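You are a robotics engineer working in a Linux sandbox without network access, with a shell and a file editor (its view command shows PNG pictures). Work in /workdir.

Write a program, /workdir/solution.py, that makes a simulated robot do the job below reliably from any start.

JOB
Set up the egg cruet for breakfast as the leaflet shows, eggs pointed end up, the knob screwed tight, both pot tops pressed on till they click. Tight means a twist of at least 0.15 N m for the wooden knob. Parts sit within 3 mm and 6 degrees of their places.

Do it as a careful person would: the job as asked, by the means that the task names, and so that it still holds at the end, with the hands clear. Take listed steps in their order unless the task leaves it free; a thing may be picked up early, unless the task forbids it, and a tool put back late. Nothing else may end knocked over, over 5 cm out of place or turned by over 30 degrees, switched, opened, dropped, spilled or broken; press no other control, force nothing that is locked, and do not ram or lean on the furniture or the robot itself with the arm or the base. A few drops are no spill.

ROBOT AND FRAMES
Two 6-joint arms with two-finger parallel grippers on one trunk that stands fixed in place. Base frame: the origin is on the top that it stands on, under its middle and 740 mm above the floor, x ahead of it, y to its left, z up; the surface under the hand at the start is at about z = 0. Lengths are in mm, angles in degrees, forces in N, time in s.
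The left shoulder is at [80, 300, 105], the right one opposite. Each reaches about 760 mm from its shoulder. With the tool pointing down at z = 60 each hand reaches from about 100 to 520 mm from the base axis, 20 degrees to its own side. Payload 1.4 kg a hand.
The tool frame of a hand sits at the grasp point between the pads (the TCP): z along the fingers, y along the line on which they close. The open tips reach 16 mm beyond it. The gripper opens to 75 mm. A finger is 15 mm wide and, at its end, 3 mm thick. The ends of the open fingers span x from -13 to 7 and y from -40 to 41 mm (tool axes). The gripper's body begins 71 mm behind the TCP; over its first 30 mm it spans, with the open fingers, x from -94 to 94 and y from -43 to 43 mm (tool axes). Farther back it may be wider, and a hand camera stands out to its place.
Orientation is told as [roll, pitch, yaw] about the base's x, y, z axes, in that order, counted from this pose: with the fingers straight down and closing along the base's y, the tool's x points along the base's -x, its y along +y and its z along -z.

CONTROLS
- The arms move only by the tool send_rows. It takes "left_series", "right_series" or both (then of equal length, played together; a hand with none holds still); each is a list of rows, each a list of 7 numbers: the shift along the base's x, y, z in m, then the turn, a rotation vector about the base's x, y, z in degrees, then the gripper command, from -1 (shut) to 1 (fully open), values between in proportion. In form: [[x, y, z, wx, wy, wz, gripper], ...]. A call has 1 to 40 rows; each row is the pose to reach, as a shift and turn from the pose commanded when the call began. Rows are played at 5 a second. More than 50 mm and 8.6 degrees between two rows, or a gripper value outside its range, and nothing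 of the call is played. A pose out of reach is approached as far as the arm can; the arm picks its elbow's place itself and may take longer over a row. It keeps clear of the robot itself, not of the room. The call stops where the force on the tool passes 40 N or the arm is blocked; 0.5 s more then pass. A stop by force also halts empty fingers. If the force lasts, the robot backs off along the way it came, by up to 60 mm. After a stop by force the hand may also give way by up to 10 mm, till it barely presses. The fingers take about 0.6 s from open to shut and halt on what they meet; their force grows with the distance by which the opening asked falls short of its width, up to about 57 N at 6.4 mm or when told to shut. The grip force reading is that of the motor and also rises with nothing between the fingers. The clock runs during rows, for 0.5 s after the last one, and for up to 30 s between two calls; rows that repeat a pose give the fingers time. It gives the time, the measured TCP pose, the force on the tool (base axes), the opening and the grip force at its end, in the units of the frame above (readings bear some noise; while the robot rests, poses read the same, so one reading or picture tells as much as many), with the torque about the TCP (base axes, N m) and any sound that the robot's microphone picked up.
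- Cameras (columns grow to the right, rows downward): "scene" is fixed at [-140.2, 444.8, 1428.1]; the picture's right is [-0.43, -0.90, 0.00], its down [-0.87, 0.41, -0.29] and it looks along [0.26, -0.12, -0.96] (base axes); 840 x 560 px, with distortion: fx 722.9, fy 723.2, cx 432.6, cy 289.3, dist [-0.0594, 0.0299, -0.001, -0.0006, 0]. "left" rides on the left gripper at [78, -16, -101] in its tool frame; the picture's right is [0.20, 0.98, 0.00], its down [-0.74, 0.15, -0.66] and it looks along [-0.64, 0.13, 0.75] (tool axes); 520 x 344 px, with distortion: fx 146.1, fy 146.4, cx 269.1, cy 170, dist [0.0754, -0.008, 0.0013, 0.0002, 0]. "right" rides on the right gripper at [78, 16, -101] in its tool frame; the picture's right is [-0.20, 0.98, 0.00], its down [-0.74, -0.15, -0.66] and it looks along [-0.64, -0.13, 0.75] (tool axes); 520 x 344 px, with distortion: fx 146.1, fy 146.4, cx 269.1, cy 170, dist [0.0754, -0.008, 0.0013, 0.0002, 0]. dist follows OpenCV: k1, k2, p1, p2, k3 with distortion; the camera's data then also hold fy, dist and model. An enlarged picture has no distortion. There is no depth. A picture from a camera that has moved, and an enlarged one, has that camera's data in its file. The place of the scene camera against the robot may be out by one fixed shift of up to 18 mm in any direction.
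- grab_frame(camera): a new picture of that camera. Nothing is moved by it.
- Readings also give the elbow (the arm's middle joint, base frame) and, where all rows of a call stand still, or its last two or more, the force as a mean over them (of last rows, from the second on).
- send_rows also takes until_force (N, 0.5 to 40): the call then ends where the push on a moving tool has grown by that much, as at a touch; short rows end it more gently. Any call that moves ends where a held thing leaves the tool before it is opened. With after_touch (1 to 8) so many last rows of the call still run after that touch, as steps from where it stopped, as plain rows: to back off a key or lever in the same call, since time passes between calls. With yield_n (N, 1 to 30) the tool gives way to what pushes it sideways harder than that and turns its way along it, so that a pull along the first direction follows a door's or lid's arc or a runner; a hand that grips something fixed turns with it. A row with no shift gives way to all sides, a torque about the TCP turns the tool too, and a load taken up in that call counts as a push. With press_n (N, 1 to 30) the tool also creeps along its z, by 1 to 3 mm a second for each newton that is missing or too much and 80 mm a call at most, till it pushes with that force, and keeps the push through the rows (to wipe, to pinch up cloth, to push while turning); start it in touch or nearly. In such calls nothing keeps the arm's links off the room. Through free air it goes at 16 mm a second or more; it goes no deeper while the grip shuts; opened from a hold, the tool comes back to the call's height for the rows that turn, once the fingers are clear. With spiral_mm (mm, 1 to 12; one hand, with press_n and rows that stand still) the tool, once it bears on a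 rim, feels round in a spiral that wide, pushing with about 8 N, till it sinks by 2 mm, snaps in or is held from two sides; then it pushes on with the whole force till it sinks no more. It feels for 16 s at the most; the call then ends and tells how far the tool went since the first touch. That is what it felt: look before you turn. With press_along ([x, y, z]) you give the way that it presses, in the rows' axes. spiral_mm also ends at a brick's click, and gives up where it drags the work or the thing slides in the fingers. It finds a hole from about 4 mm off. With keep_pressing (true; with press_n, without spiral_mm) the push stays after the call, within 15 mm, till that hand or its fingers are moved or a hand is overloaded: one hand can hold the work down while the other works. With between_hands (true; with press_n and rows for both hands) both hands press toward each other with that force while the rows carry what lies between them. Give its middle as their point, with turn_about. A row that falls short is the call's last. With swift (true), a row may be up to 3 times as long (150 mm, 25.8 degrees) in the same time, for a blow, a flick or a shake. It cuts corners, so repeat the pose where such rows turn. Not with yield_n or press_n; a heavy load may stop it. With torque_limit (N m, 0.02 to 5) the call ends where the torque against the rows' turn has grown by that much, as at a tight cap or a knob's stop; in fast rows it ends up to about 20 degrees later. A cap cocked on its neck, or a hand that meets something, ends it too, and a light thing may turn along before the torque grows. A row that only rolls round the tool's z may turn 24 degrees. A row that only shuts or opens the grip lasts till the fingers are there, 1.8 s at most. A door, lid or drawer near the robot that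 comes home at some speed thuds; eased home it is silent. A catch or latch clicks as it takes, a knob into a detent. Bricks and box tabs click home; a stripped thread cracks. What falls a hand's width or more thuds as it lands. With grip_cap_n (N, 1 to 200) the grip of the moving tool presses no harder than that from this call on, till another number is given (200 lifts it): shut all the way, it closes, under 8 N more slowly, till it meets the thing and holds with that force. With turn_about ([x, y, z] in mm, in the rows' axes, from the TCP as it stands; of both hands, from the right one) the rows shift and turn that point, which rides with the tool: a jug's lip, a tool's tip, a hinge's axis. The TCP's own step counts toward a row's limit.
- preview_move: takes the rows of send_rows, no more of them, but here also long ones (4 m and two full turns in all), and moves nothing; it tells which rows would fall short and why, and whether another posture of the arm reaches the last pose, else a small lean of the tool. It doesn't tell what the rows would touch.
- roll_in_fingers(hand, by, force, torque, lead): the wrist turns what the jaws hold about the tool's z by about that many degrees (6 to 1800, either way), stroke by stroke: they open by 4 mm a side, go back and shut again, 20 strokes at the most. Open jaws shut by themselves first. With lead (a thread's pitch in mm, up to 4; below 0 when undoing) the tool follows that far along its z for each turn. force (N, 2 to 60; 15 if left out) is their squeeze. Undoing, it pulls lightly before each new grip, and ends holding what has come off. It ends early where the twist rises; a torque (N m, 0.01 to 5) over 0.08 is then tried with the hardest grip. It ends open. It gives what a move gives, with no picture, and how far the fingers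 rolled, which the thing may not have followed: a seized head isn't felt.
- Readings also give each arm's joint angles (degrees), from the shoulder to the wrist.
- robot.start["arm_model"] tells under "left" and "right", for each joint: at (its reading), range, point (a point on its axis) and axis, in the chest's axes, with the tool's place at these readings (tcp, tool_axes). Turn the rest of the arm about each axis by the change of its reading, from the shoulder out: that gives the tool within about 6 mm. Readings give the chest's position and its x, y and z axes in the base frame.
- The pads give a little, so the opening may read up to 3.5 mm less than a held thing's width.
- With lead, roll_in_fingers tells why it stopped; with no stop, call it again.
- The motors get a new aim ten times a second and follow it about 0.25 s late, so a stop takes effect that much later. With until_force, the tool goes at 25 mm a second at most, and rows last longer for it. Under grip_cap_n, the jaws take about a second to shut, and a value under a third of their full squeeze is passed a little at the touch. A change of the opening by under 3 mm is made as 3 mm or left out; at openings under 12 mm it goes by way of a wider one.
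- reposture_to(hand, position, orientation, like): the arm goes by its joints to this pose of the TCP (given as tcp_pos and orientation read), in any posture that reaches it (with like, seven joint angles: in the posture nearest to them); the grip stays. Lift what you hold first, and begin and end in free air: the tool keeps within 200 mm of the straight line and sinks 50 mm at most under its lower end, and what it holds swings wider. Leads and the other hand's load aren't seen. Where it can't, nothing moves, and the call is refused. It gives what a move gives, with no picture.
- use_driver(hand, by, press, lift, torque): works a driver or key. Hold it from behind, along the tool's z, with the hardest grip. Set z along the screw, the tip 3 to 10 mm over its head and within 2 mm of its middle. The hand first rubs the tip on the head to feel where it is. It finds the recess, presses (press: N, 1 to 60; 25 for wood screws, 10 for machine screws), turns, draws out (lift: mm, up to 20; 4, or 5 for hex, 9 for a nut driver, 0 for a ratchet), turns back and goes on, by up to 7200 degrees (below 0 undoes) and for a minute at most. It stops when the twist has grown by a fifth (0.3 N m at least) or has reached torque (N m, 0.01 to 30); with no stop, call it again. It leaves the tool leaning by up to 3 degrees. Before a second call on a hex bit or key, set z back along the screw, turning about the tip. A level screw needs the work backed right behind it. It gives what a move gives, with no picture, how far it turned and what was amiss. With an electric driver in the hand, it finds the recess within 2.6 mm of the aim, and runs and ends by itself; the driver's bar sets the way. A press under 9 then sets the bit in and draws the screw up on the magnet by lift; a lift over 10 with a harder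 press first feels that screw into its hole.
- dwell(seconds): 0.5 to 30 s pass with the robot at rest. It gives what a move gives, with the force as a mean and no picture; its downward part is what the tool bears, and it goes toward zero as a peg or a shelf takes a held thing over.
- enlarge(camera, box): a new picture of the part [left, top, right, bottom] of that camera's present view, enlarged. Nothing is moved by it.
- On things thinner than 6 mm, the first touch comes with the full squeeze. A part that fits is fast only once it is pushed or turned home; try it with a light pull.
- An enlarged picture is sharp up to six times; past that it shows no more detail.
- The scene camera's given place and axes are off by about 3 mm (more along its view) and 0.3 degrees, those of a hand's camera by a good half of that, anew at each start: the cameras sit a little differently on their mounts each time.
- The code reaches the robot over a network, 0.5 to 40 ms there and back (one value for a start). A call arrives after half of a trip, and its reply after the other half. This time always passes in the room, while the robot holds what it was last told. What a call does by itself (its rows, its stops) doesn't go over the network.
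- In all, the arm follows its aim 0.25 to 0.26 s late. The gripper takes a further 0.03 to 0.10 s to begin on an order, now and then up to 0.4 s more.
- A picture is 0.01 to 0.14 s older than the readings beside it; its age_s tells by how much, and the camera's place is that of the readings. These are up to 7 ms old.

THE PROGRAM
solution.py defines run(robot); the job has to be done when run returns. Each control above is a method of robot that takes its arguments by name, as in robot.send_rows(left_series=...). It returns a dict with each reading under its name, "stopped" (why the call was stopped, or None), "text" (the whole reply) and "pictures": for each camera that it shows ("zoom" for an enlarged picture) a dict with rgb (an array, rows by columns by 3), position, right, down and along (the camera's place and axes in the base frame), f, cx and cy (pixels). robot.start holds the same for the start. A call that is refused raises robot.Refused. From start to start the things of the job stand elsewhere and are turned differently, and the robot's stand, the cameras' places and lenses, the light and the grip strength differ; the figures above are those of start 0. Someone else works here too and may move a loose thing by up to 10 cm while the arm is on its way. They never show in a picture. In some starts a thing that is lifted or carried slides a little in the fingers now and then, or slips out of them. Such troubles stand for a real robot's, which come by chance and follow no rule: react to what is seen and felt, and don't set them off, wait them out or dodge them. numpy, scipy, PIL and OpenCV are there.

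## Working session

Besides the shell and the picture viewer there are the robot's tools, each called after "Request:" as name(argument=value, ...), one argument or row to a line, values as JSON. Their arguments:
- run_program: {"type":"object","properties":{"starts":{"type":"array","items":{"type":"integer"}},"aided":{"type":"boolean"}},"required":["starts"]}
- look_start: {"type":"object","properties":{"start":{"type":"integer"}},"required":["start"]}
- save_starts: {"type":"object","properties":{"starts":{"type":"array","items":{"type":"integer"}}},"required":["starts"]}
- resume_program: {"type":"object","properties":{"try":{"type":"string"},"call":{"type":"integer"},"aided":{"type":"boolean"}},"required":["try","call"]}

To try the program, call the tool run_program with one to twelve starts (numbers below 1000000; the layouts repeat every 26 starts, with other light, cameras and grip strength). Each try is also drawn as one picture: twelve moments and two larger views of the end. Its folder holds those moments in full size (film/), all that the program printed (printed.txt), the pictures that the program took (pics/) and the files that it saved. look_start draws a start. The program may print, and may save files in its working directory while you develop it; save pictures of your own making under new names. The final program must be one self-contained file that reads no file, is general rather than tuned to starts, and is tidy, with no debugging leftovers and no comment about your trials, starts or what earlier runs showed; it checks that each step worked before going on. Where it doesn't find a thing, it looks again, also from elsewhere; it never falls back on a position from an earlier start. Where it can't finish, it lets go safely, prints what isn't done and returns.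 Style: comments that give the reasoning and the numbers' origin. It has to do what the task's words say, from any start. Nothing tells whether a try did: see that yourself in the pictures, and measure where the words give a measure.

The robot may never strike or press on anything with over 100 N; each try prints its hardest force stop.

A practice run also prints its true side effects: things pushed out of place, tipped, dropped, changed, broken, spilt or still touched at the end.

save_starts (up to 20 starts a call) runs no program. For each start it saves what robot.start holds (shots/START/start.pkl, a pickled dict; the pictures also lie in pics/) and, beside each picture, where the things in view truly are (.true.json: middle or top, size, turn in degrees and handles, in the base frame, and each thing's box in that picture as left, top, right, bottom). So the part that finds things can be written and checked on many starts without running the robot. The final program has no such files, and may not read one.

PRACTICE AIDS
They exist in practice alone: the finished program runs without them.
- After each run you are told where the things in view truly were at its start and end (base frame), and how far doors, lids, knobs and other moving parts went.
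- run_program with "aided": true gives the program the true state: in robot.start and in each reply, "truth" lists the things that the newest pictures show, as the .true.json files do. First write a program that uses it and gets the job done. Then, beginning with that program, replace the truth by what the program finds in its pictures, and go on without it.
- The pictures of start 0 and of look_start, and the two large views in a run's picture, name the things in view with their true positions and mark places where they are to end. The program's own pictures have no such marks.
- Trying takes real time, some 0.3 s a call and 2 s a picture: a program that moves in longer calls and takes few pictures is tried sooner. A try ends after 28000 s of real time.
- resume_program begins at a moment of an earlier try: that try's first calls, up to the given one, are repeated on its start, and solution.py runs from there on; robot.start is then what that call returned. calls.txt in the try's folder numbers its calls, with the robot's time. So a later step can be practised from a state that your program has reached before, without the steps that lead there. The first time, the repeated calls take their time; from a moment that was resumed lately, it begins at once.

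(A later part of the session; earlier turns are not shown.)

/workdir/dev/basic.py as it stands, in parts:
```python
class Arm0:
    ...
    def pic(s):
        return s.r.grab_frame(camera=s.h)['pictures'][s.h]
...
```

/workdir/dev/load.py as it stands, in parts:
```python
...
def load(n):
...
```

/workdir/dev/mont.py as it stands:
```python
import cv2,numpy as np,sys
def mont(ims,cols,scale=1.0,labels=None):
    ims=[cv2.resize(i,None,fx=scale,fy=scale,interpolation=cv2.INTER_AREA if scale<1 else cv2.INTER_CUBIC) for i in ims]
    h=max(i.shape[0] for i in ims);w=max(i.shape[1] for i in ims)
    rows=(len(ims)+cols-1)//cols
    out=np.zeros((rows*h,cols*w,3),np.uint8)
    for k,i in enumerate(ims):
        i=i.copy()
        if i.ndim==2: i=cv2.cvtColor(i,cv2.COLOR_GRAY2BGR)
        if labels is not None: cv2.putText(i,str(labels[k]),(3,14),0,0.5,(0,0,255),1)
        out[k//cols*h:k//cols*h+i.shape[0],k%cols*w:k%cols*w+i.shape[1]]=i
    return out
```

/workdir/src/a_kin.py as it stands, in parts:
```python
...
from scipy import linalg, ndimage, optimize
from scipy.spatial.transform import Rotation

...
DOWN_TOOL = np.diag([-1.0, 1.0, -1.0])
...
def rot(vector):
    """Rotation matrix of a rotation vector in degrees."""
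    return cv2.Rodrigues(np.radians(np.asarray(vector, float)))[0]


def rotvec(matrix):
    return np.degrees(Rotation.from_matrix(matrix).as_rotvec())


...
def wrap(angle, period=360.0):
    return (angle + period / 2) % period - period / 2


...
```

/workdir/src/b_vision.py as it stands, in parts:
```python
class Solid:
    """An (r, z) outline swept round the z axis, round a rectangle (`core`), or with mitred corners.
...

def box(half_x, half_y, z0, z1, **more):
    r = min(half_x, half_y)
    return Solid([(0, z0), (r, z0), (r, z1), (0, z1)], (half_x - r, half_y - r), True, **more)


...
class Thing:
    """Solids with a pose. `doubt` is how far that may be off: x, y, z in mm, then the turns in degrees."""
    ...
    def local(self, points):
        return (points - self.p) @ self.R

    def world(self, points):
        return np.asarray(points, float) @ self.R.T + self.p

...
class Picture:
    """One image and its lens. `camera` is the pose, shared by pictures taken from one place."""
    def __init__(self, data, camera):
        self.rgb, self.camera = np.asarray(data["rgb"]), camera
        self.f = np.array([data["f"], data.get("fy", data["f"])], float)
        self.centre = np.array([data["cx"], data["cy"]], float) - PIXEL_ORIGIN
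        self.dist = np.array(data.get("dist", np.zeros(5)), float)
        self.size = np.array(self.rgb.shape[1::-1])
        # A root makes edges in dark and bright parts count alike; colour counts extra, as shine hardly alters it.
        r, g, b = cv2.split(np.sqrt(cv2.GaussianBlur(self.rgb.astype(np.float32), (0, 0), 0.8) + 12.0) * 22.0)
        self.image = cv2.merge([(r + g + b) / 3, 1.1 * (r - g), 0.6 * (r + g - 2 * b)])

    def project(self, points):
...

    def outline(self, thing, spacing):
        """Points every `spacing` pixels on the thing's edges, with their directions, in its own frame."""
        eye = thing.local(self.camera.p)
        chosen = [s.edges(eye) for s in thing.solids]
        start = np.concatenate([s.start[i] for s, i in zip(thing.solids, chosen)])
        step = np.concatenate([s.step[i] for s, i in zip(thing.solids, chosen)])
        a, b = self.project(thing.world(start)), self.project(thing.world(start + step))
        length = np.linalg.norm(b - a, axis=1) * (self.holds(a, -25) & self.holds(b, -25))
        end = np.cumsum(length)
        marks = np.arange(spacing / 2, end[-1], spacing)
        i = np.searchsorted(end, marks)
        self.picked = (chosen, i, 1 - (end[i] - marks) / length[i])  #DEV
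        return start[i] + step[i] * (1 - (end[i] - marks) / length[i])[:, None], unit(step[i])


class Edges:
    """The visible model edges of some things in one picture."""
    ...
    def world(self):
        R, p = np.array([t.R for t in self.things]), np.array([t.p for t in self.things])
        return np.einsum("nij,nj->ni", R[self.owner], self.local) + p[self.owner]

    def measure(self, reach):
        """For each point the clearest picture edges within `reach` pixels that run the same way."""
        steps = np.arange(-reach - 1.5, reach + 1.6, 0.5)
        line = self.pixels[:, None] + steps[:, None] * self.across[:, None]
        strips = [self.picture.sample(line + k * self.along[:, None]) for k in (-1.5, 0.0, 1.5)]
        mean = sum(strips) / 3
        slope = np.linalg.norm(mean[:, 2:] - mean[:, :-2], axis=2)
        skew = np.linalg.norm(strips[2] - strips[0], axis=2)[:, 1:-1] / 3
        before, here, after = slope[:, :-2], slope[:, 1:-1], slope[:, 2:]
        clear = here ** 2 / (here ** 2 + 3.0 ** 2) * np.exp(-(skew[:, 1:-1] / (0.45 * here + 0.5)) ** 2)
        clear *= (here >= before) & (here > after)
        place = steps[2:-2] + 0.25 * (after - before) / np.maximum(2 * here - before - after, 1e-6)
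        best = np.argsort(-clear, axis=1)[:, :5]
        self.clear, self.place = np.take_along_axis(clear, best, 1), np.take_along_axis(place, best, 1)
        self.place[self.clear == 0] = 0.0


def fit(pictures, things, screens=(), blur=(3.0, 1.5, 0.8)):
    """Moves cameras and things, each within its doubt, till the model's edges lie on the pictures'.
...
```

View /workdir/dev/v/a.png

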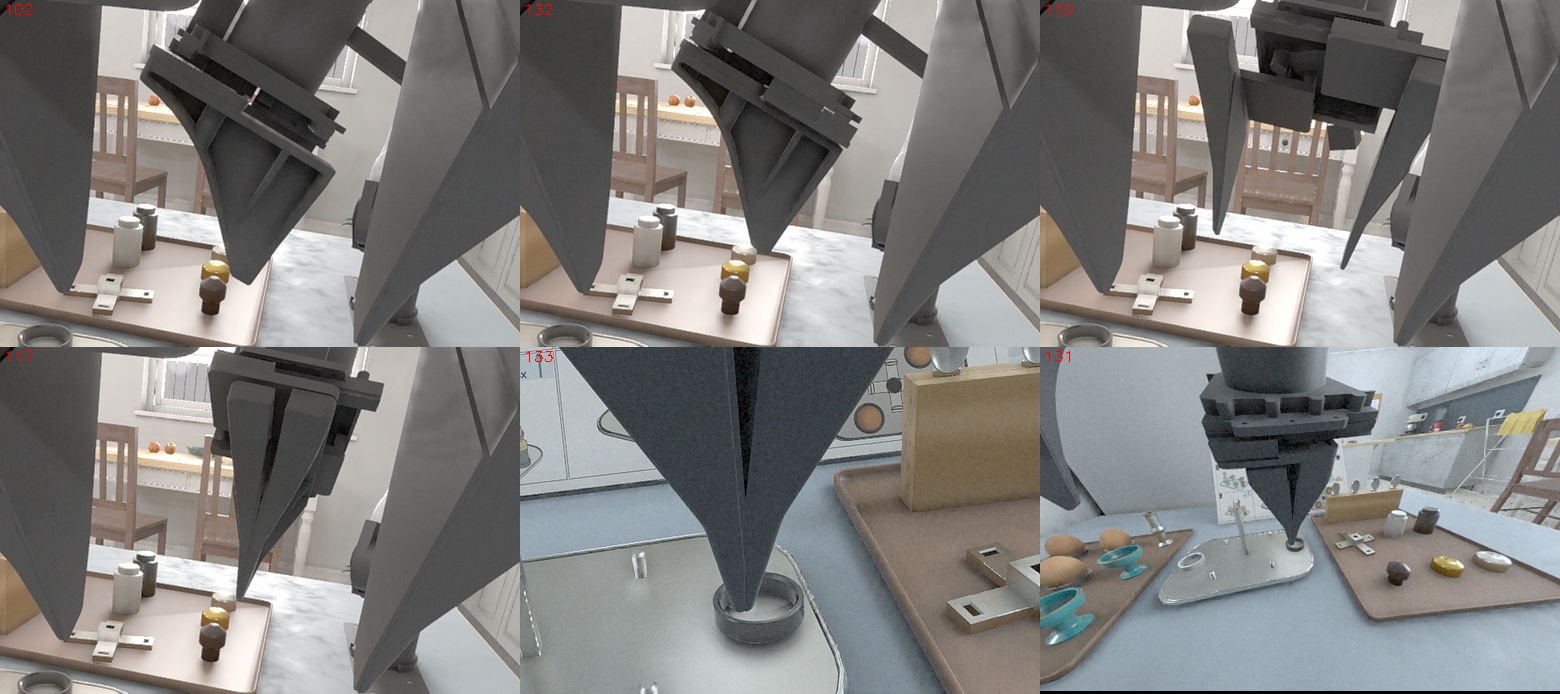

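```bash
cd /workdir; rm -f dev/v/[ab].png; cat > dev/geo.py <<'E'
exec(open('src/a_kin.py').read());exec(open('src/b_vision.py').read())
from load import *
import json
PIXEL_ORIGIN=0.0
G=dict(
 bx=125,by=80,br=40,bz=6,bh=8.5,bw=3,rx=102,ro=20.5,ri=17,rh=16,px=50,py=48,pr=3.5,ph=18,pc=1.3,sq=4.2,sh=111,tr=3,
 lx=147,ly=128,qx=147,qy=125,tc=14,th=12,tw=3,tin=1,
 c_f=3,c_1=8,c_r=9,c_2=36,c_3=41,c_4=47,c_b=12,c_5=76,c_6=79,c_t=11,c_i=6.3,c_R=15,
 u_f=17,u_1=3,u_2=8,u_s=8,u_3=18,u_r4=17,u_4=24,u_r5=23,u_5=33,u_R=24.5,u_i=21.5,u_H=45,
 e_a=24,e_k=0.0,e_k2=0.0,e_R=21,e_H=55,n_b=17,n_R=22,n_h=13,n_i=19.5,
 p_R=16,p_h=45,p_c=1,p_n=12,p_H=54,p_c2=1,
 t_R=16,t_h=12,t_r1=14.5,t_1=15.5,t_r2=9,t_2=18.5,t_H=20,
 k_r=9,k_1=14,k_R=13,k_2=16,k_3=27,k_r4=11.5,k_4=29.5,k_r5=4,k_H=36,
 g_L=42.5,g_w=9.2,g_h=7,g_q=10,g_H=17,g_i=4.5,g_s=35,g_a=5.2,g_b=3,
 w_x=12,w_y=100,w_h=78,s_c=98,s_a=16,s_b=11,s_x=-2,s_t=1.2,s_cw=7,s_ct=1.7,s_ch=82,
 f_w=220,f_h=310,f_l=28,f_t=3,f_z=0)
if os.path.exists('dev/G.json'): G.update(json.load(open('dev/G.json')))
def shapes(G,only=None):
    g=type('g',(),G);S={}
    def ring(x): return Solid([(g.ri,g.bz),(g.ro,g.bz),(g.ro,g.rh),(g.ri,g.rh)],at=(x,0,0))
    S['base']=lambda:[Solid([(0,0),(g.br,0),(g.br,g.bh-1),(g.br-g.bw/2,g.bh),(g.br-g.bw,g.bh-1),(g.br-g.bw,g.bz),(0,g.bz)],(g.bx-g.br,g.by-g.br),crease=80),ring(g.rx),ring(-g.rx),
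        box(g.sq,g.sq,g.bz,g.sh),Solid([(0,g.sh),(g.tr,g.sh),(g.tr,124),(g.tr-1,125),(0,125)],crease=80)]+[Solid([(0,g.bz),(g.pr,g.bz),(g.pr,g.ph-g.pc),(g.pr-g.pc,g.ph),(0,g.ph)],at=(a*g.px,b*g.py,0)) for a in(1,-1) for b in (1,-1)]
    def tray(x,y): return [Solid([(0,0),(g.tc-g.tin,0),(g.tc,g.th-1.2),(g.tc-g.tw/2,g.th),(g.tc-g.tw,g.th-1.2),(g.tc-g.tw-1,5.5),(g.tc-g.tw-3,4),(0,4)],(x-g.tc,y-g.tc),crease=89)]
    S['ltray']=lambda:tray(g.lx,g.ly);S['rtray']=lambda:tray(g.qx,g.qy)
    S['column']=lambda:[Solid([(g.c_i,0),(g.c_R,0),(g.c_R,g.c_f),(g.c_r,g.c_1),(g.c_r,g.c_2),(g.c_b,g.c_3),(g.c_r,g.c_4),(g.c_r,g.c_5),(g.c_t,g.c_6),(g.c_t,82),(g.c_i,82)],crease=20)]
    S['cup']=lambda:[Solid([(0,0),(g.u_f,0),(g.u_f,g.u_1),(g.u_s,g.u_2),(g.u_s,g.u_3),(g.u_r4,g.u_4),(g.u_r5,g.u_5),(g.u_R,g.u_H),(g.u_i,g.u_H),(19,34),(11,27),(0,27)],crease=70)]
    def egg():
        t=np.radians(np.linspace(-90,90,37));s=np.sin(t)
        r=g.e_R*np.cos(t)*(1-np.where(s>0,g.e_k,g.e_k2)*s*s);r[[0,-1]]=0
        return [Solid(np.c_[r,g.e_a+np.where(s>0,g.e_H-g.e_a,g.e_a)*s])]
    S['egg']=egg
    S['nest']=lambda:[Solid([(g.n_b-2.5,0),(g.n_b,0),(g.n_R,g.n_h),(g.n_i,g.n_h)])]
    S['pot']=lambda:[Solid([(0,0),(g.p_R-g.p_c,0),(g.p_R,g.p_c),(g.p_R,g.p_h-g.p_c),(g.p_R-g.p_c,g.p_h),(g.p_n,g.p_h),(g.p_n,g.p_H-g.p_c2),(g.p_n-g.p_c2,g.p_H),(0,g.p_H)],crease=60)]
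    S['top']=lambda:[Solid([(0,0),(g.t_R,0),(g.t_R,g.t_h),(g.t_r1,g.t_1),(g.t_r2,g.t_2),(0,g.t_H)],crease=70)]
    S['knob']=lambda:[Solid([(0,0),(g.k_r,0),(g.k_r,g.k_1),(g.k_R,g.k_2),(g.k_R,g.k_3),(g.k_r4,g.k_4),(g.k_r5,g.k_H),(0,g.k_H)],crease=85)]
    def slot(k): return Solid([(g.g_b,g.g_h-.05),(g.g_b+.01,g.g_h-.05),(g.g_b,g.g_h)],(0,g.g_a-g.g_b),True,at=rot([0,0,90*k])@[g.g_s,0,0],axes=rot([0,0,90*k]),crease=179)
    S['gallery']=lambda:[box(g.g_L,g.g_w,0,g.g_h),box(g.g_w,g.g_L,0,g.g_h),Solid([(g.g_i,0),(g.g_q,0),(g.g_q,g.g_H),(g.g_i,g.g_H)],mitred=True)]+[slot(k) for k in range(4)]
    S['block']=lambda:[box(g.w_x,g.w_y,4,g.w_h)]
    S['spoon']=lambda:[Solid([(0,0),(g.s_b,0),(g.s_b,g.s_t),(8,3.8),(4,5.5),(0,6)],at=(g.s_x,0,g.s_c),axes=np.array([[0,0,1],[1,0,0],[0,g.s_a/g.s_b,0]]),crease=70),box(g.s_ct,g.s_cw,g.w_h,g.s_ch)]
    S['leaflet']=lambda:[box(g.f_t/2,g.f_w,0,g.f_h,axes=rot([0,g.f_l,0]),at=(0,0,g.f_z))]
    return {k:f() for k,f in S.items() if only is None or k in only}
SHAPES=shapes(G)
def cam_of(p,doubt): return Thing('camera',p['position'],Rotation.from_matrix(np.c_[p['right'],p['down'],p['along']]).as_matrix(),doubt,solids=[None])
def overlay(pic,things,screens=(),scale=1,sp=3):
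    im=cv2.resize(pic.rgb[:,:,::-1],None,fx=scale,fy=scale,interpolation=cv2.INTER_CUBIC);e=Edges(pic,things,screens,sp)
    for u in e.pixels:
        x,y=np.round((u+.5)*scale-.5).astype(int);im[y,x]=(0,0,255)
        if scale>1: im[y:y+2,x:x+2]=(0,0,255)
    return im
def world_of(L,P):
    T={}
    for n,name,kw,r,tag in L:
        for t in r.get('truth') or []: T[(t['name'],tuple(t['centre']))]=t
    W=[];D=(1,1,0,0,0,0);DY=(1,1,0,0,0,1)
    K={'cruet base':'base','column':'column','teal egg cup':'cup','boiled egg':'egg','salt pot':'pot','pepper pot':'pot','spoon gallery':'gallery'}
    for (n,c),t in T.items():
        p=np.array([c[0],c[1],t['foot_top_z'][0]]);R=rot([0,0,t['yaw']]);R9=rot([0,0,t['yaw']+90])
        if n in K: W.append(Thing(K[n],p,R,DY if K[n] in('base','gallery') else D))
        if n=='boiled egg': W.append(Thing('nest',p,R,D))
        if n=='column': W.append(Thing('ltray',p*[1,1,0]+R9@[-90,85,0],R9,(5,5,0,0,0,1)))
        if n=='salt pot':
            o=p*[1,1,0];W.append(Thing('rtray',o+R9@[-10,25,0],R9,(5,5,0,0,0,1)));W.append(Thing('block',o+R9@[90,25,0],R9,DY))
            for k in range(4): W.append(Thing('spoon',o+R9@[90,100-50*k,0],R9,(.1,.1,0,0,0,0)));W[-1].parent=W[-2-k]
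            W.append(Thing('leaflet',[526,round((o[1]-2)/50)*50+305,0],np.eye(3),(15,15,0,0,0,2)))
    return W
E
cat > dev/t3.py <<'E'
exec(open('dev/geo.py').read())
L,P=load(7);W=world_of(L,P)
c=cam_of(P[7],(12,12,12,.3,.3,.3))
parts=[t for t in W if t.kind in('base','cup','egg','pot','gallery','column')]
import time;t=time.time()
print(fit([Picture(P[7],c)],parts,blur=(6,4,2,1)),c.p-P[7]['position'],time.time()-t)
pics=[Picture(P[k],c) for k in (8,9,10,11)]
print(fit(pics,parts,blur=(3,2,1)),c.p-P[7]['position'],time.time()-t)
cv2.imwrite('dev/v/a.png',mont([overlay(p,W,sp=1.5) for p in pics],2))
E
python3 dev/t3.py
```

```text
0.5906297687694452 [-2.97  8.27 -0.1 ] 0.1390364170074463
0.588445596893216 [-2.43  7.79  1.98] 0.5013370513916016
```

View /workdir/dev/v/a.png

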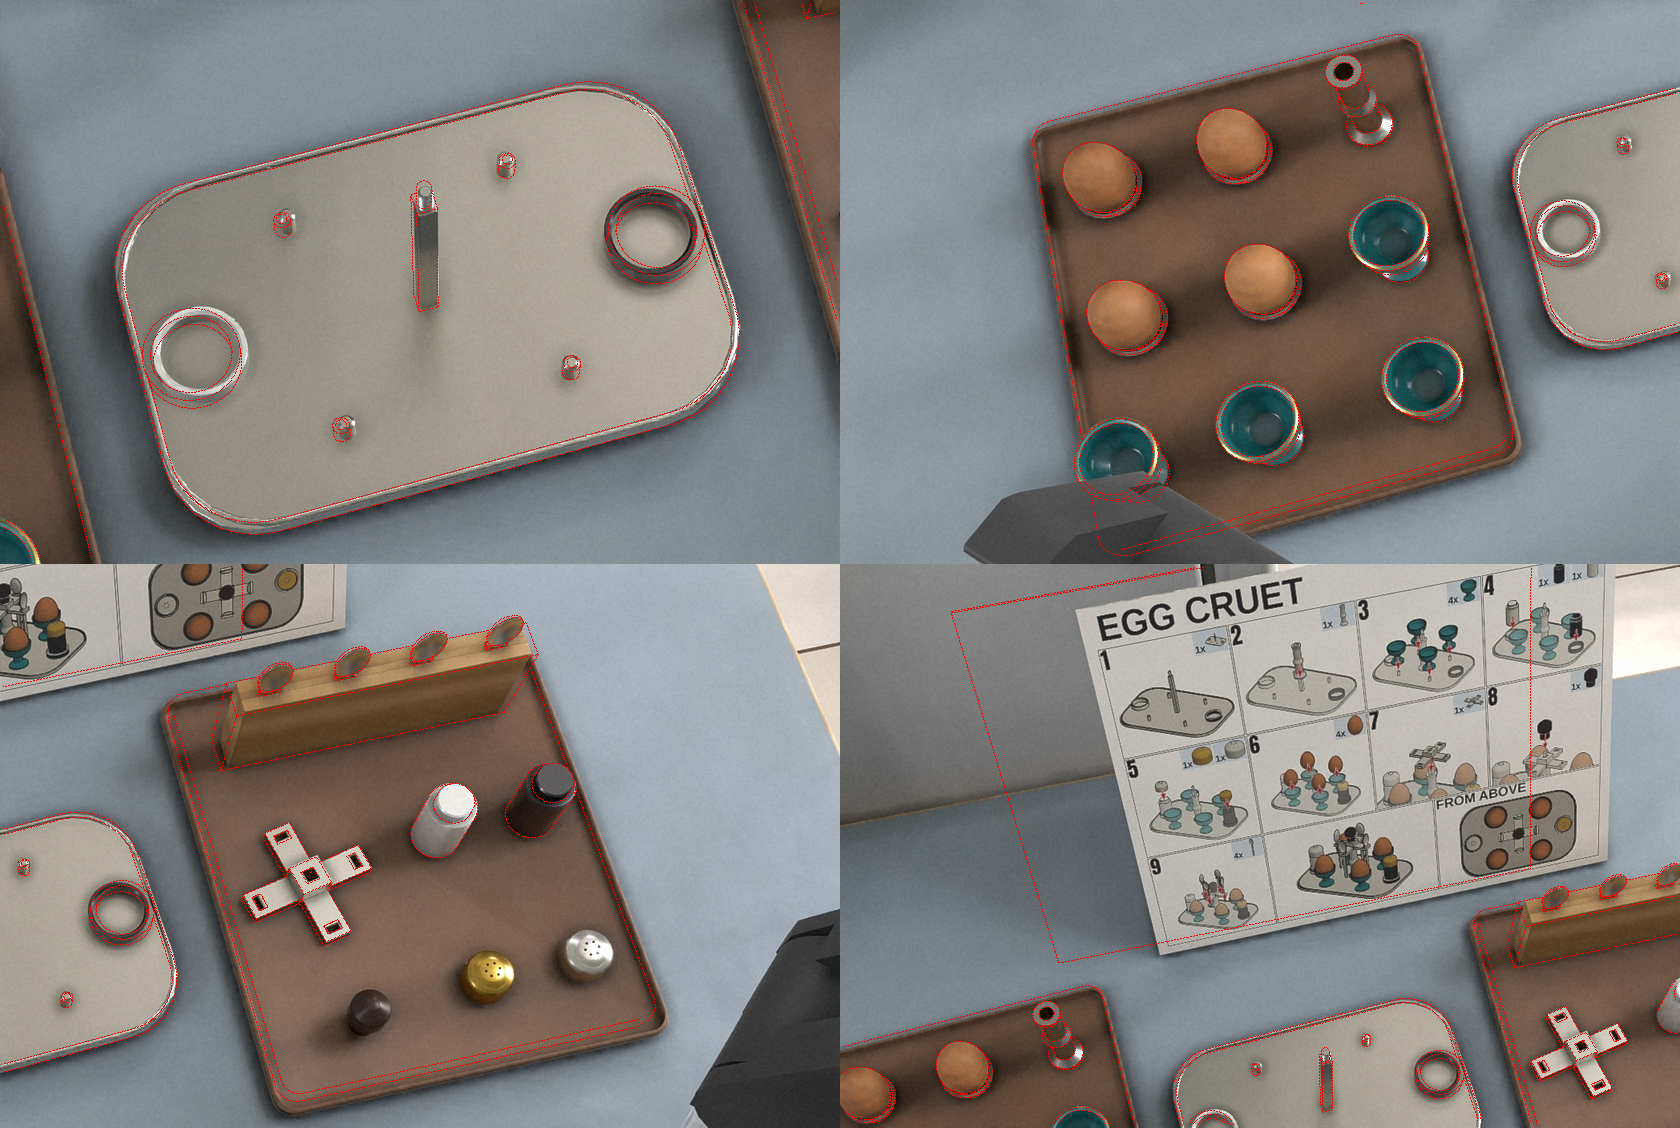

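```bash
cd /workdir; rm -f dev/v/[ab].png; sed -i 's/^from scipy.spatial.transform import Rotation/from scipy.spatial import ConvexHull\nfrom scipy.spatial.transform import Rotation/' src/a_kin.py
python3 - <<'E'
s=open('src/b_vision.py').read()
s=s.replace('''def box(half_x''','''class Hull:
    """A convex solid that only hides things or gets in their way."""

    def __init__(self, points):
        self.points = np.array(points, float)
        self.planes = np.unique(ConvexHull(self.points).equations.round(6), axis=0)
        self.low, self.high = self.points.min(0), self.points.max(0)

    def distance(self, points):
        return (points @ self.planes[:, :3].T + self.planes[:, 3]).max(-1)


def box(half_x''')
s=s.replace('''    def outline(self, thing, spacing):''','''    def edge_maps(self, slop):
        """For eight directions: is there such an edge within `slop` pixels, more than is usual around here?"""
        if slop not in self.maps:
            gx, gy = (cv2.Scharr(self.image, -1, *order, scale=1 / 32) for order in ((1, 0), (0, 1)))
            xx, yy, xy = (gx * gx).sum(2), (gy * gy).sum(2), (gx * gy).sum(2)
            power, angle = np.hypot(xx - yy, 2 * xy), np.degrees(np.arctan2(2 * xy, xx - yy)) / 2
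            clear = power / (power + 3.5 ** 2 + 0.5 * cv2.dilate(power, np.ones((3, 3)))) * 1.5
            maps = []
            for k in range(8):
                m = (clear * np.exp(-(wrap(angle - 22.5 * k, 180.0) / 22.0) ** 2)).astype(np.float32)
                m = cv2.dilate(m, cv2.getStructuringElement(cv2.MORPH_ELLIPSE, (2 * slop - 1,) * 2))
                maps.append(np.pad(cv2.GaussianBlur(m, (0, 0), 0.6 * slop) - 0.7 * cv2.blur(m, (10 * slop + 5,) * 2), 1))
            self.maps[slop] = np.array(maps)
        return self.maps[slop]

    def outline(self, thing, spacing):''')
s=s.replace("        self.size = np.array(self.rgb.shape[1::-1])\n","        self.size = np.array(self.rgb.shape[1::-1])\n        self.maps = {}\n")
s=s.replace('''    def measure(self, reach):''','''    def support(self, pixels, slop):
        """How well the edges would fit at other pixels; one figure for each set of them."""
        maps = self.picture.edge_maps(slop)
        way = np.round(np.degrees(np.arctan2(self.across[:, 1], self.across[:, 0])) / 22.5).astype(int) % 8
        cell = np.clip(pixels + 1.5, 0, self.picture.size + 1).astype(int)
        return maps[way, cell[..., 1], cell[..., 0]].mean(-1)

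    def measure(self, reach):''')
s+='''

def grid(*axes):
    return np.stack(np.meshgrid(*axes, indexing="ij"), -1).reshape(-1, len(axes))


def swivel_search(picture, things, screens, pivot, span):
    """The likeliest turns of the camera about `pivot`, up to `span` degrees about each axis."""
    edges = Edges(picture, things, screens, spacing=5.0)
    arm = edges.world() - pivot
    flow = np.array([picture.project(pivot + arm @ rot(d)) - edges.pixels for d in np.eye(3)])
    turns = grid(*[np.arange(-span, span + 0.1, 1.0)] * 3)
    score = edges.support(edges.pixels + np.tensordot(turns, flow, 1), 3)
    best = []
    for _ in range(4):
        best.append(turns[np.argmax(score)])
        score[np.linalg.norm(turns - best[-1], axis=1) < 2.5] = -9
    return best
'''
open('src/b_vision.py','w').write(s)
E
cat >> dev/geo.py <<'E'
FINGER=[(16,-5,3,0,3),(-8,-19,9,0,8),(-38,-52,11,1.5,18),(-62,-95,12,3,27),(-70,-95,12,3,27)]
def gripper(width,F=None):
    F=F or FINGER;S=[]
    for s in (1,-1):
        for pair in zip(F,F[1:]):
            S.append(Hull([(x,s*(width/2+y),z) for z,x0,x1,y0,y1 in pair for x in (x0,x1) for y in (y0,y1)]))
    S.append(Hull(grid((-95,14),(-44,44),(-62,-100))));S.append(Hull(grid((-75,-13),(-31,31),(-100,-200))))
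    return S
def tool_of(r,h): return np.array(r[h+'_tcp_pos'],float),Rotation.from_euler('xyz',r[h+'_orientation'],degrees=True).as_matrix()@DOWN_TOOL
def grip_of(p,c,margin=2.0):
    c0=cam_of(p,[0]*6);tp,tR=tool_of(p['read'],p['cam'])
    return Thing('grip',c.world(c0.local(tp)),c.R@c0.R.T@tR,solids=gripper(p['read'][p['cam']+'_width']),margin=margin)
def capture(p,W):
    c=cam_of(p,(8,8,8,2,2,2));pic=Picture(p,c);tp,tR=tool_of(p['read'],p['cam']);pv=tp-60*tR[:,2]
    p0,R0=c.p,c.R;best=None
    sv=[t.doubt for t in W]
    for t in W: t.doubt=np.zeros(6)
    for w in swivel_search(pic,W,[grip_of(p,c)],pv,7):
        c.p,c.R=pv+rot(w)@(p0-pv),rot(w)@R0
        s=fit([pic],W,[grip_of(p,c)],blur=(5,3));s=fit([pic],W,[grip_of(p,c)],blur=(2,1,.6))
        if best is None or s>best[0]: best=(s,c.p,c.R)
    for t,d in zip(W,sv): t.doubt=d
    c.score,c.p,c.R=best
    return c
def BA(groups,keys,blur,sig=1.5,sp=4):
    """groups: list of (picture, things, screens)"""
    global SHAPES
    for width in blur:
        SHAPES=shapes(G);dS={}
        for k in keys:
            G2=dict(G);G2[k]+=1e-4;S2=shapes(G2)
            for n in SHAPES:
                if all(len(a.start)==len(b.start) for a,b in zip(SHAPES[n],S2[n])) and any(np.any(a.start!=b.start) for a,b in zip(SHAPES[n],S2[n])): dS.setdefault(n,[]).append((keys.index(k),S2[n]))
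        bodies=list(dict.fromkeys([b for pic,W,_ in groups for b in W+[pic.camera]]));ix={b:len(keys)+6*i for i,b in enumerate(bodies)}
        N=len(keys)+6*len(bodies);data=[]
        for pic,W,scr in groups:
            for t in W: t.solids=SHAPES[t.kind]
            scr=scr() if callable(scr) else scr
            e=Edges(pic,W,scr,sp)
            if not len(e.owner): continue
            e.measure(np.ceil(2.5*width+1));X=e.world()
            pull=np.stack([((pic.project(X+.1*d)-e.pixels)*e.across).sum(1)*10 for d in np.eye(3)],1)
            J=np.zeros((len(X),N));o=0
            for k,t in enumerate(W):
                l,_=pic.outline(t,sp);ch,i,f=pic.picked;seen=e.seen[o:o+len(l)];o+=len(l);m=e.owner==k
                if not m.any(): continue
                for ki,S2 in dS.get(t.kind,[]):
                    l2=np.concatenate([s.start[c] for s,c in zip(S2,ch)])[i]+np.concatenate([s.step[c] for s,c in zip(S2,ch)])[i]*f[:,None]
                    J[m,ki]=(((l2-l)[seen]@t.R.T)*pull[m]).sum(1)*1e4
                for b in (t,t.parent):
                    if b: J[m,ix[b]:ix[b]+6]=np.c_[pull[m],np.radians(np.cross(X[m]-b.p,pull[m]))]
            c=pic.camera;J[:,ix[c]:ix[c]+6]=-np.c_[pull,np.radians(np.cross(X-c.p,pull))]
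            cols=np.flatnonzero(J.any(0));data.append((J[:,cols],cols,e.place,e.clear,width**2+(.12*np.linalg.norm(pull,axis=1))**2))
        sg=np.r_[[sig]*len(keys),np.concatenate([b.doubt for b in bodies])]+1e-6;x=np.zeros(N)
        for it in range(8):
            H=np.diag(1/sg**2);g=-x/sg**2;sc=[]
            for J,cols,place,clear,var in data:
                miss=place-(J@x[cols])[:,None];mt=clear*np.exp(-.5*miss**2/var[:,None]);w=mt.sum(1)/(mt.sum(1)+.25)/var
                miss=(mt**2*miss).sum(1)/np.maximum((mt**2).sum(1),1e-12)
                H[np.ix_(cols,cols)]+=J.T@(J*w[:,None]);g[cols]+=J.T@(w*miss);sc.append(mt.max(1).mean())
            x+=np.linalg.solve(H,g)
        for i,k in enumerate(keys): G[k]+=float(x[i])
        for b in bodies:
            m=x[ix[b]:ix[b]+6];o=b.p.copy()
            for r in [b]+[t for t in bodies if t.parent is b]: r.p,r.R=o+m[:3]+rot(m[3:])@(r.p-o),rot(m[3:])@r.R
        print(width,round(np.mean(sc),3),flush=True)
    SHAPES=shapes(G)
    for pic,W,scr in groups:
        for t in W: t.solids=SHAPES[t.kind]
E
cat > dev/t4.py <<'E'
exec(open('dev/geo.py').read())
G.update(lx=150,ly=130,qx=150,qy=130,rx=100,px=48,bz=8,bh=10,rh=18,ph=20,sh=109,w_y=96);SHAPES=shapes(G)
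groups=[];WW={};CC={}
for run in ('7','6_8','6_17','6_7','6_5'):
    L,P=load(run);W=world_of(L,P);ks=[k for k in P if not isinstance(k,str) and P[k]['cam']=='scene' and P[k]['tag']=='']
    c=cam_of(P[ks[0]],(12,12,12,.3,.3,.3));full=Picture(P[ks[0]],c)
    parts=[t for t in W if t.kind in('base','cup','egg','pot','gallery','column')]
    e=Edges(full,parts,[]);sh=grid(np.arange(-20,21,2),np.arange(-20,21,2),[0]);c.p=c.p-sh[np.argmax(e.support(full.project(e.world()+sh[:,None]),1))]
    fit([full],parts,blur=(2,1));pics=[Picture(P[k],c) for k in ks[1:]]
    print(run,fit(pics,parts,blur=(3,2,1)),c.p-P[ks[0]]['position'])
    lf=[t for t in W if t.kind=='leaflet'][0];best=[]
    for yaw in range(-10,11,2):
        lf.R=rot([0,0,yaw]);e=Edges(full,[lf],[]);sh=grid(np.arange(-60,61,4),np.arange(-150,151,4),[0]);s=e.support(full.project(e.world()+sh[:,None]),3);best.append((s.max(),yaw,tuple(sh[s.argmax()])))
    s,yaw,sh=max(best);lf.R=rot([0,0,yaw]);lf.p=lf.p+sh;print('leaflet',s,yaw,lf.p)
    if run=='7': W+=[Thing('knob',[235,-213,4],doubt=(3,3,0,0,0,0)),Thing('top',[245,-298,4],doubt=(3,3,0,0,0,0)),Thing('top',[245,-364,4],doubt=(1,1,0,0,0,0))]
    if run=='7':
      for t in W[-3:]:
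        e=Edges(pics[2],[t],[],2);sh=grid(np.arange(-30,31,.5),np.arange(-30,31,.5),[0]);t.p=t.p+sh[np.argmax(e.support(pics[2].project(e.world()+sh[:,None]),2))];print(t.p)
    groups+=[(p,W,[]) for p in [full]+pics];WW[run]=W;CC[run]=c
BA(groups,['lx','ly','qx','qy','f_w','f_h','f_l','w_x','w_y'],(8,5,3),sig=5)
keys='bx by br bz bh rx ro ri rh px py ph sq sh lx ly qx qy tc th f_w f_h f_l w_x w_y w_h'.split()
BA(groups,keys,(3,2,1.2))
print({k:round(G[k],2) for k in keys})
for r,W in WW.items(): print(r,[(t.kind,t.p.round(1),round(t.yaw,1)) for t in W if t.kind in('leaflet','ltray','rtray','block')])
json.dump(G,open('dev/G.json','w'))
L,P=load(7);W=WW['7'];cams={}
for k in P:
    if not isinstance(k,str) and P[k]['cam']!='scene' and 'dist' in P[k] and P[k]['tag']=='':
        c=capture(P[k],W);c0=cam_of(P[k],[0]*6);cams[k]=c;tp,tR=tool_of(P[k]['read'],P[k]['cam'])
        print(k,round(c.score,2),c.world(c0.local(tp))-tp,tR.T@rotvec(c.R@c0.R.T))
pickle.dump((WW,CC,cams),open('dev/ba.pkl','wb'))
E
time python3 dev/t4.py
```

```text
7 0.5869107832097906 [-8.92  5.46 -0.56]
leaflet 0.33721295 0 [510. -85.   0.]
[ 234.5 -213.     4. ]
[ 244.5 -298.5    4. ]
[ 244.5 -364.5    4. ]
6_8 0.37513462602242725 [8.43 8.86 2.44]
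leaflet 0.3375163 -2 [506. 207.   0.]
6_17 0.3782490989148242 [ 5.7  10.94  2.18]
leaflet 0.38213414 0 [510. 127.   0.]
6_7 0.5780441822545053 [ 8.51 -1.46 -3.64]
leaflet 0.36017177 0 [506. 131.   0.]
6_5 0.5351300991686352 [-3.76 -6.57  9.39]
leaflet 0.3922377 2 [514.  61.   0.]
8 0.765
5 0.75
3 0.706
3 0.742
2 0.712
1.2 0.65
{'bx': 126.13, 'by': 80.66, 'br': 46.47, 'bz': 6.31, 'bh': 6.99, 'rx': 99.23, 'ro': 19.97, 'ri': 16.73, 'rh': 15.35, 'px': 48.59, 'py': 48.62, 'ph': 19.25, 'sq': 3.78, 'sh': 104.9, 'lx': 151.69, 'ly': 130.71, 'qx': 151.6, 'qy': 130.42, 'tc': 11.63, 'th': 9.73, 'f_w': 207.7, 'f_h': 302.87, 'f_l': 30.2, 'w_x': 10.95, 'w_y': 95.26, 'w_h': 79.94}
7 [('ltray', array([332.1, 311.4,   0. ]), np.float64(3.2)), ('rtray', array([ 333.6, -274.9,    0. ]), np.float64(-0.1)), ('block', array([ 439.8, -274.7,   -0. ]), np.float64(0.0)), ('leaflet', array([516.7, -81.2,  -0. ]), np.float64(0.8))]
6_8 [('ltray', array([334. , 509.2,  -0. ]), np.float64(-0.2)), ('rtray', array([336.2, -72.9,  -0. ]), np.float64(-0.2)), ('block', array([438.8, -73.9,  -0. ]), np.float64(-0.2)), ('leaflet', array([519.4, 202.9,   0. ]), np.float64(-0.9))]
6_17 [('ltray', array([342.7, 407. ,  -0. ]), np.float64(2.6)), ('rtray', array([ 340.1, -176.4,   -0. ]), np.float64(0.7)), ('block', array([ 445.1, -175.7,   -0. ]), np.float64(0.7)), ('leaflet', array([523.2, 122.7,  -0. ]), np.float64(-0.3))]
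6_7 [('ltray', array([335.1, 407.7,  -0. ]), np.float64(-0.2)), ('rtray', array([ 334.5, -177. ,   -0. ]), np.float64(-0.2)), ('block', array([ 440. , -176.1,    0. ]), np.float64(-0.1)), ('leaflet', array([508.9, 124. ,   0. ]), np.float64(-0.6))]
6_5 [('ltray', array([333.9, 358.5,   0. ]), np.float64(-0.0)), ('rtray', array([ 339.1, -226.7,    0. ]), np.float64(0.0)), ('block', array([ 445.1, -225.5,   -0. ]), np.float64(0.1)), ('leaflet', array([518.6,  70.7,  -0. ]), np.float64(0.7))]
19 0.41 [-0.6  -1.31  7.02] [ 1.13 -3.87 -4.1 ]
24 0.37 [-0.63  2.51  6.49] [ 2.28 -3.84 -4.19]
30 0.41 [-0.6  -0.74  7.29] [ 1.06 -3.86 -4.05]
36 0.47 [-3.94 -2.96 11.18] [ 3.   -1.87 -4.51]
41 0.39 [1.3  0.36 6.8 ] [ 1.76 -3.2  -4.65]
45 0.48 [3.8  2.8  5.16] [ 3.32 -1.15 -4.83]
50 0.61 [-2.27 -0.63 11.05] [ 1.33 -2.86 -4.2 ]
55 0.39 [3.57 1.67 4.49] [ 3.06  1.91 -5.12]
58 0.39 [5.22 5.37 6.16] [ 2.55 -1.43 -5.56]
63 0.37 [1.43 2.01 7.9 ] [ 2.12 -2.67 -5.26]
72 0.38 [-3.15 -3.94  0.11] [ 1.99 -1.8  -1.54]
76 0.4 [ 0.03 -0.82  2.06] [ 1.97 -1.5  -1.27]
81 0.43 [-1.23  0.05  2.23] [ 1.28 -1.63 -1.04]
87 0.42 [-1.75 -3.26 -1.42] [ 1.25 -1.96 -1.34]
91 0.36 [-3.15 -2.77 -0.42] [ 1.42 -1.79 -0.91]
real	0m38.723s
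user	0m56.546s
sys	0m1.380s
```

```bash
cd /workdir; rm -f dev/v/[ab].png; python3 - <<'E'
s=open('dev/geo.py').read()
s=s.replace("H=np.diag(1/sg**2);g=-x/sg**2;sc=[]","""H=np.diag(1/sg**2);g=-x/sg**2;sc=[]
            for b in bodies:
                if hasattr(b,'anchor'):
                    for a in (0,1): j=ix[b]+a;H[j,j]+=100;g[j]+=100*(b.anchor[a]-b.p[a]-x[j])""")
open('dev/geo.py','w').write(s)
E
cat > dev/ba_load.py <<'E'
exec(open('dev/geo.py').read())
WW,CC,cams=pickle.load(open('dev/ba.pkl','rb'));groups=[];GI={}
for run,W in WW.items():
    L,P=load(run)
    for t,t0 in zip(W,world_of(L,P)):
        if t.kind in('base','cup','egg','pot','gallery','column'): t.anchor=t0.p
    for t in W: t.solids=SHAPES[t.kind]
    for k in P:
        if isinstance(k,str) or P[k]['tag']!='': continue
        if P[k]['cam']=='scene': groups.append((Picture(P[k],CC[run]),W,[]))
        else:
            if k in cams: c=cams[k]
            groups.append((Picture(P[k],c),W,(lambda p=P[k],c=c:[grip_of(p,c)])))
        GI[run,k]=groups[-1]
L,P=load(7)
def save():
    json.dump(G,open('dev/G.json','w'));pickle.dump((WW,CC,cams),open('dev/ba.pkl','wb'))
def show(ks,cols=3):
    cv2.imwrite('dev/v/a.png',mont([overlay(GI['7',k][0],WW['7'],GI['7',k][2](),sp=2)[::-1,::-1] for k in ks],cols,1,ks))
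E
cat > dev/t5.py <<'E'
exec(open('dev/ba_load.py').read())
G.update(bx=125,by=80,bz=6,bh=8,sq=4,sh=107)
fixed='bx by c_R e_R e_H p_R p_H g_L g_H u_H f_t tw bw'.split()
k1='br rx ro ri rh px py ph sq sh lx ly qx qy tc th f_w f_h f_l w_x w_y w_h'.split()
BA(groups,k1,(5,4,3),sig=.3)
keys=[k for k in G if k not in fixed]
BA(groups,keys,(4,3,2,1.5,1,1),sig=.3)
print({k:round(G[k],2) for k in keys});save()
show([20,25,37,39,43,51,59,65,73,77,82,88])
E
time python3 dev/t5.py
```

```text
5 0.759
4 0.749
3 0.724
4 0.772
3 0.764
2 0.738
1.5 0.712
1 0.657
1 0.658
{'br': 46.64, 'bz': 13.64, 'bh': 14.24, 'rx': 98.08, 'ro': 19.74, 'ri': 16.54, 'rh': 22.78, 'px': 47.98, 'py': 48.08, 'pr': 3.43, 'ph': 26.51, 'pc': 1.17, 'sq': 3.74, 'sh': 111.26, 'tr': 2.74, 'lx': 150.28, 'ly': 130.44, 'qx': 150.4, 'qy': 130.21, 'tc': 12.55, 'th': 10.17, 'tin': 1.68, 'c_f': 2.94, 'c_1': 8.47, 'c_r': 8.8, 'c_2': 37.86, 'c_3': 40.54, 'c_4': 48.07, 'c_b': 12.09, 'c_5': 75.98, 'c_6': 81.97, 'c_t': 11.07, 'c_i': 5.8, 'u_f': 16.99, 'u_1': 2.54, 'u_2': 8.55, 'u_s': 7.69, 'u_3': 19.35, 'u_r4': 15.95, 'u_4': 26.52, 'u_r5': 22.26, 'u_5': 32.7, 'u_R': 24.46, 'u_i': 22.64, 'e_a': 23.89, 'e_k': 0.06, 'e_k2': 0.06, 'n_b': 16.25, 'n_R': 19.39, 'n_h': 11.69, 'n_i': 19.38, 'p_h': 46.13, 'p_c': 1.17, 'p_n': 12.03, 'p_c2': 1.01, 't_R': 15.95, 't_h': 12.4, 't_r1': 14.67, 't_1': 15.7, 't_r2': 9.13, 't_2': 19.3, 't_H': 20.0, 'k_r': 8.88, 'k_1': 13.81, 'k_R': 12.85, 'k_2': 16.12, 'k_3': 26.94, 'k_r4': 12.16, 'k_4': 28.21, 'k_r5': 3.47, 'k_H': 35.18, 'g_w': 8.99, 'g_h': 5.98, 'g_q': 10.56, 'g_i': 4.12, 'g_s': 36.01, 'g_a': 4.98, 'g_b': 2.66, 'w_x': 10.93, 'w_y': 94.88, 'w_h': 79.62, 's_c': 97.79, 's_a': 15.59, 's_b': 10.52, 's_x': -2.17, 's_t': -0.0, 's_cw': 7.69, 's_ct': -0.3, 's_ch': 79.08, 'f_w': 205.42, 'f_h': 301.23, 'f_l':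 29.91, 'f_z': 3.76}
real	0m46.171s
user	0m52.840s
sys	0m0.927s
```

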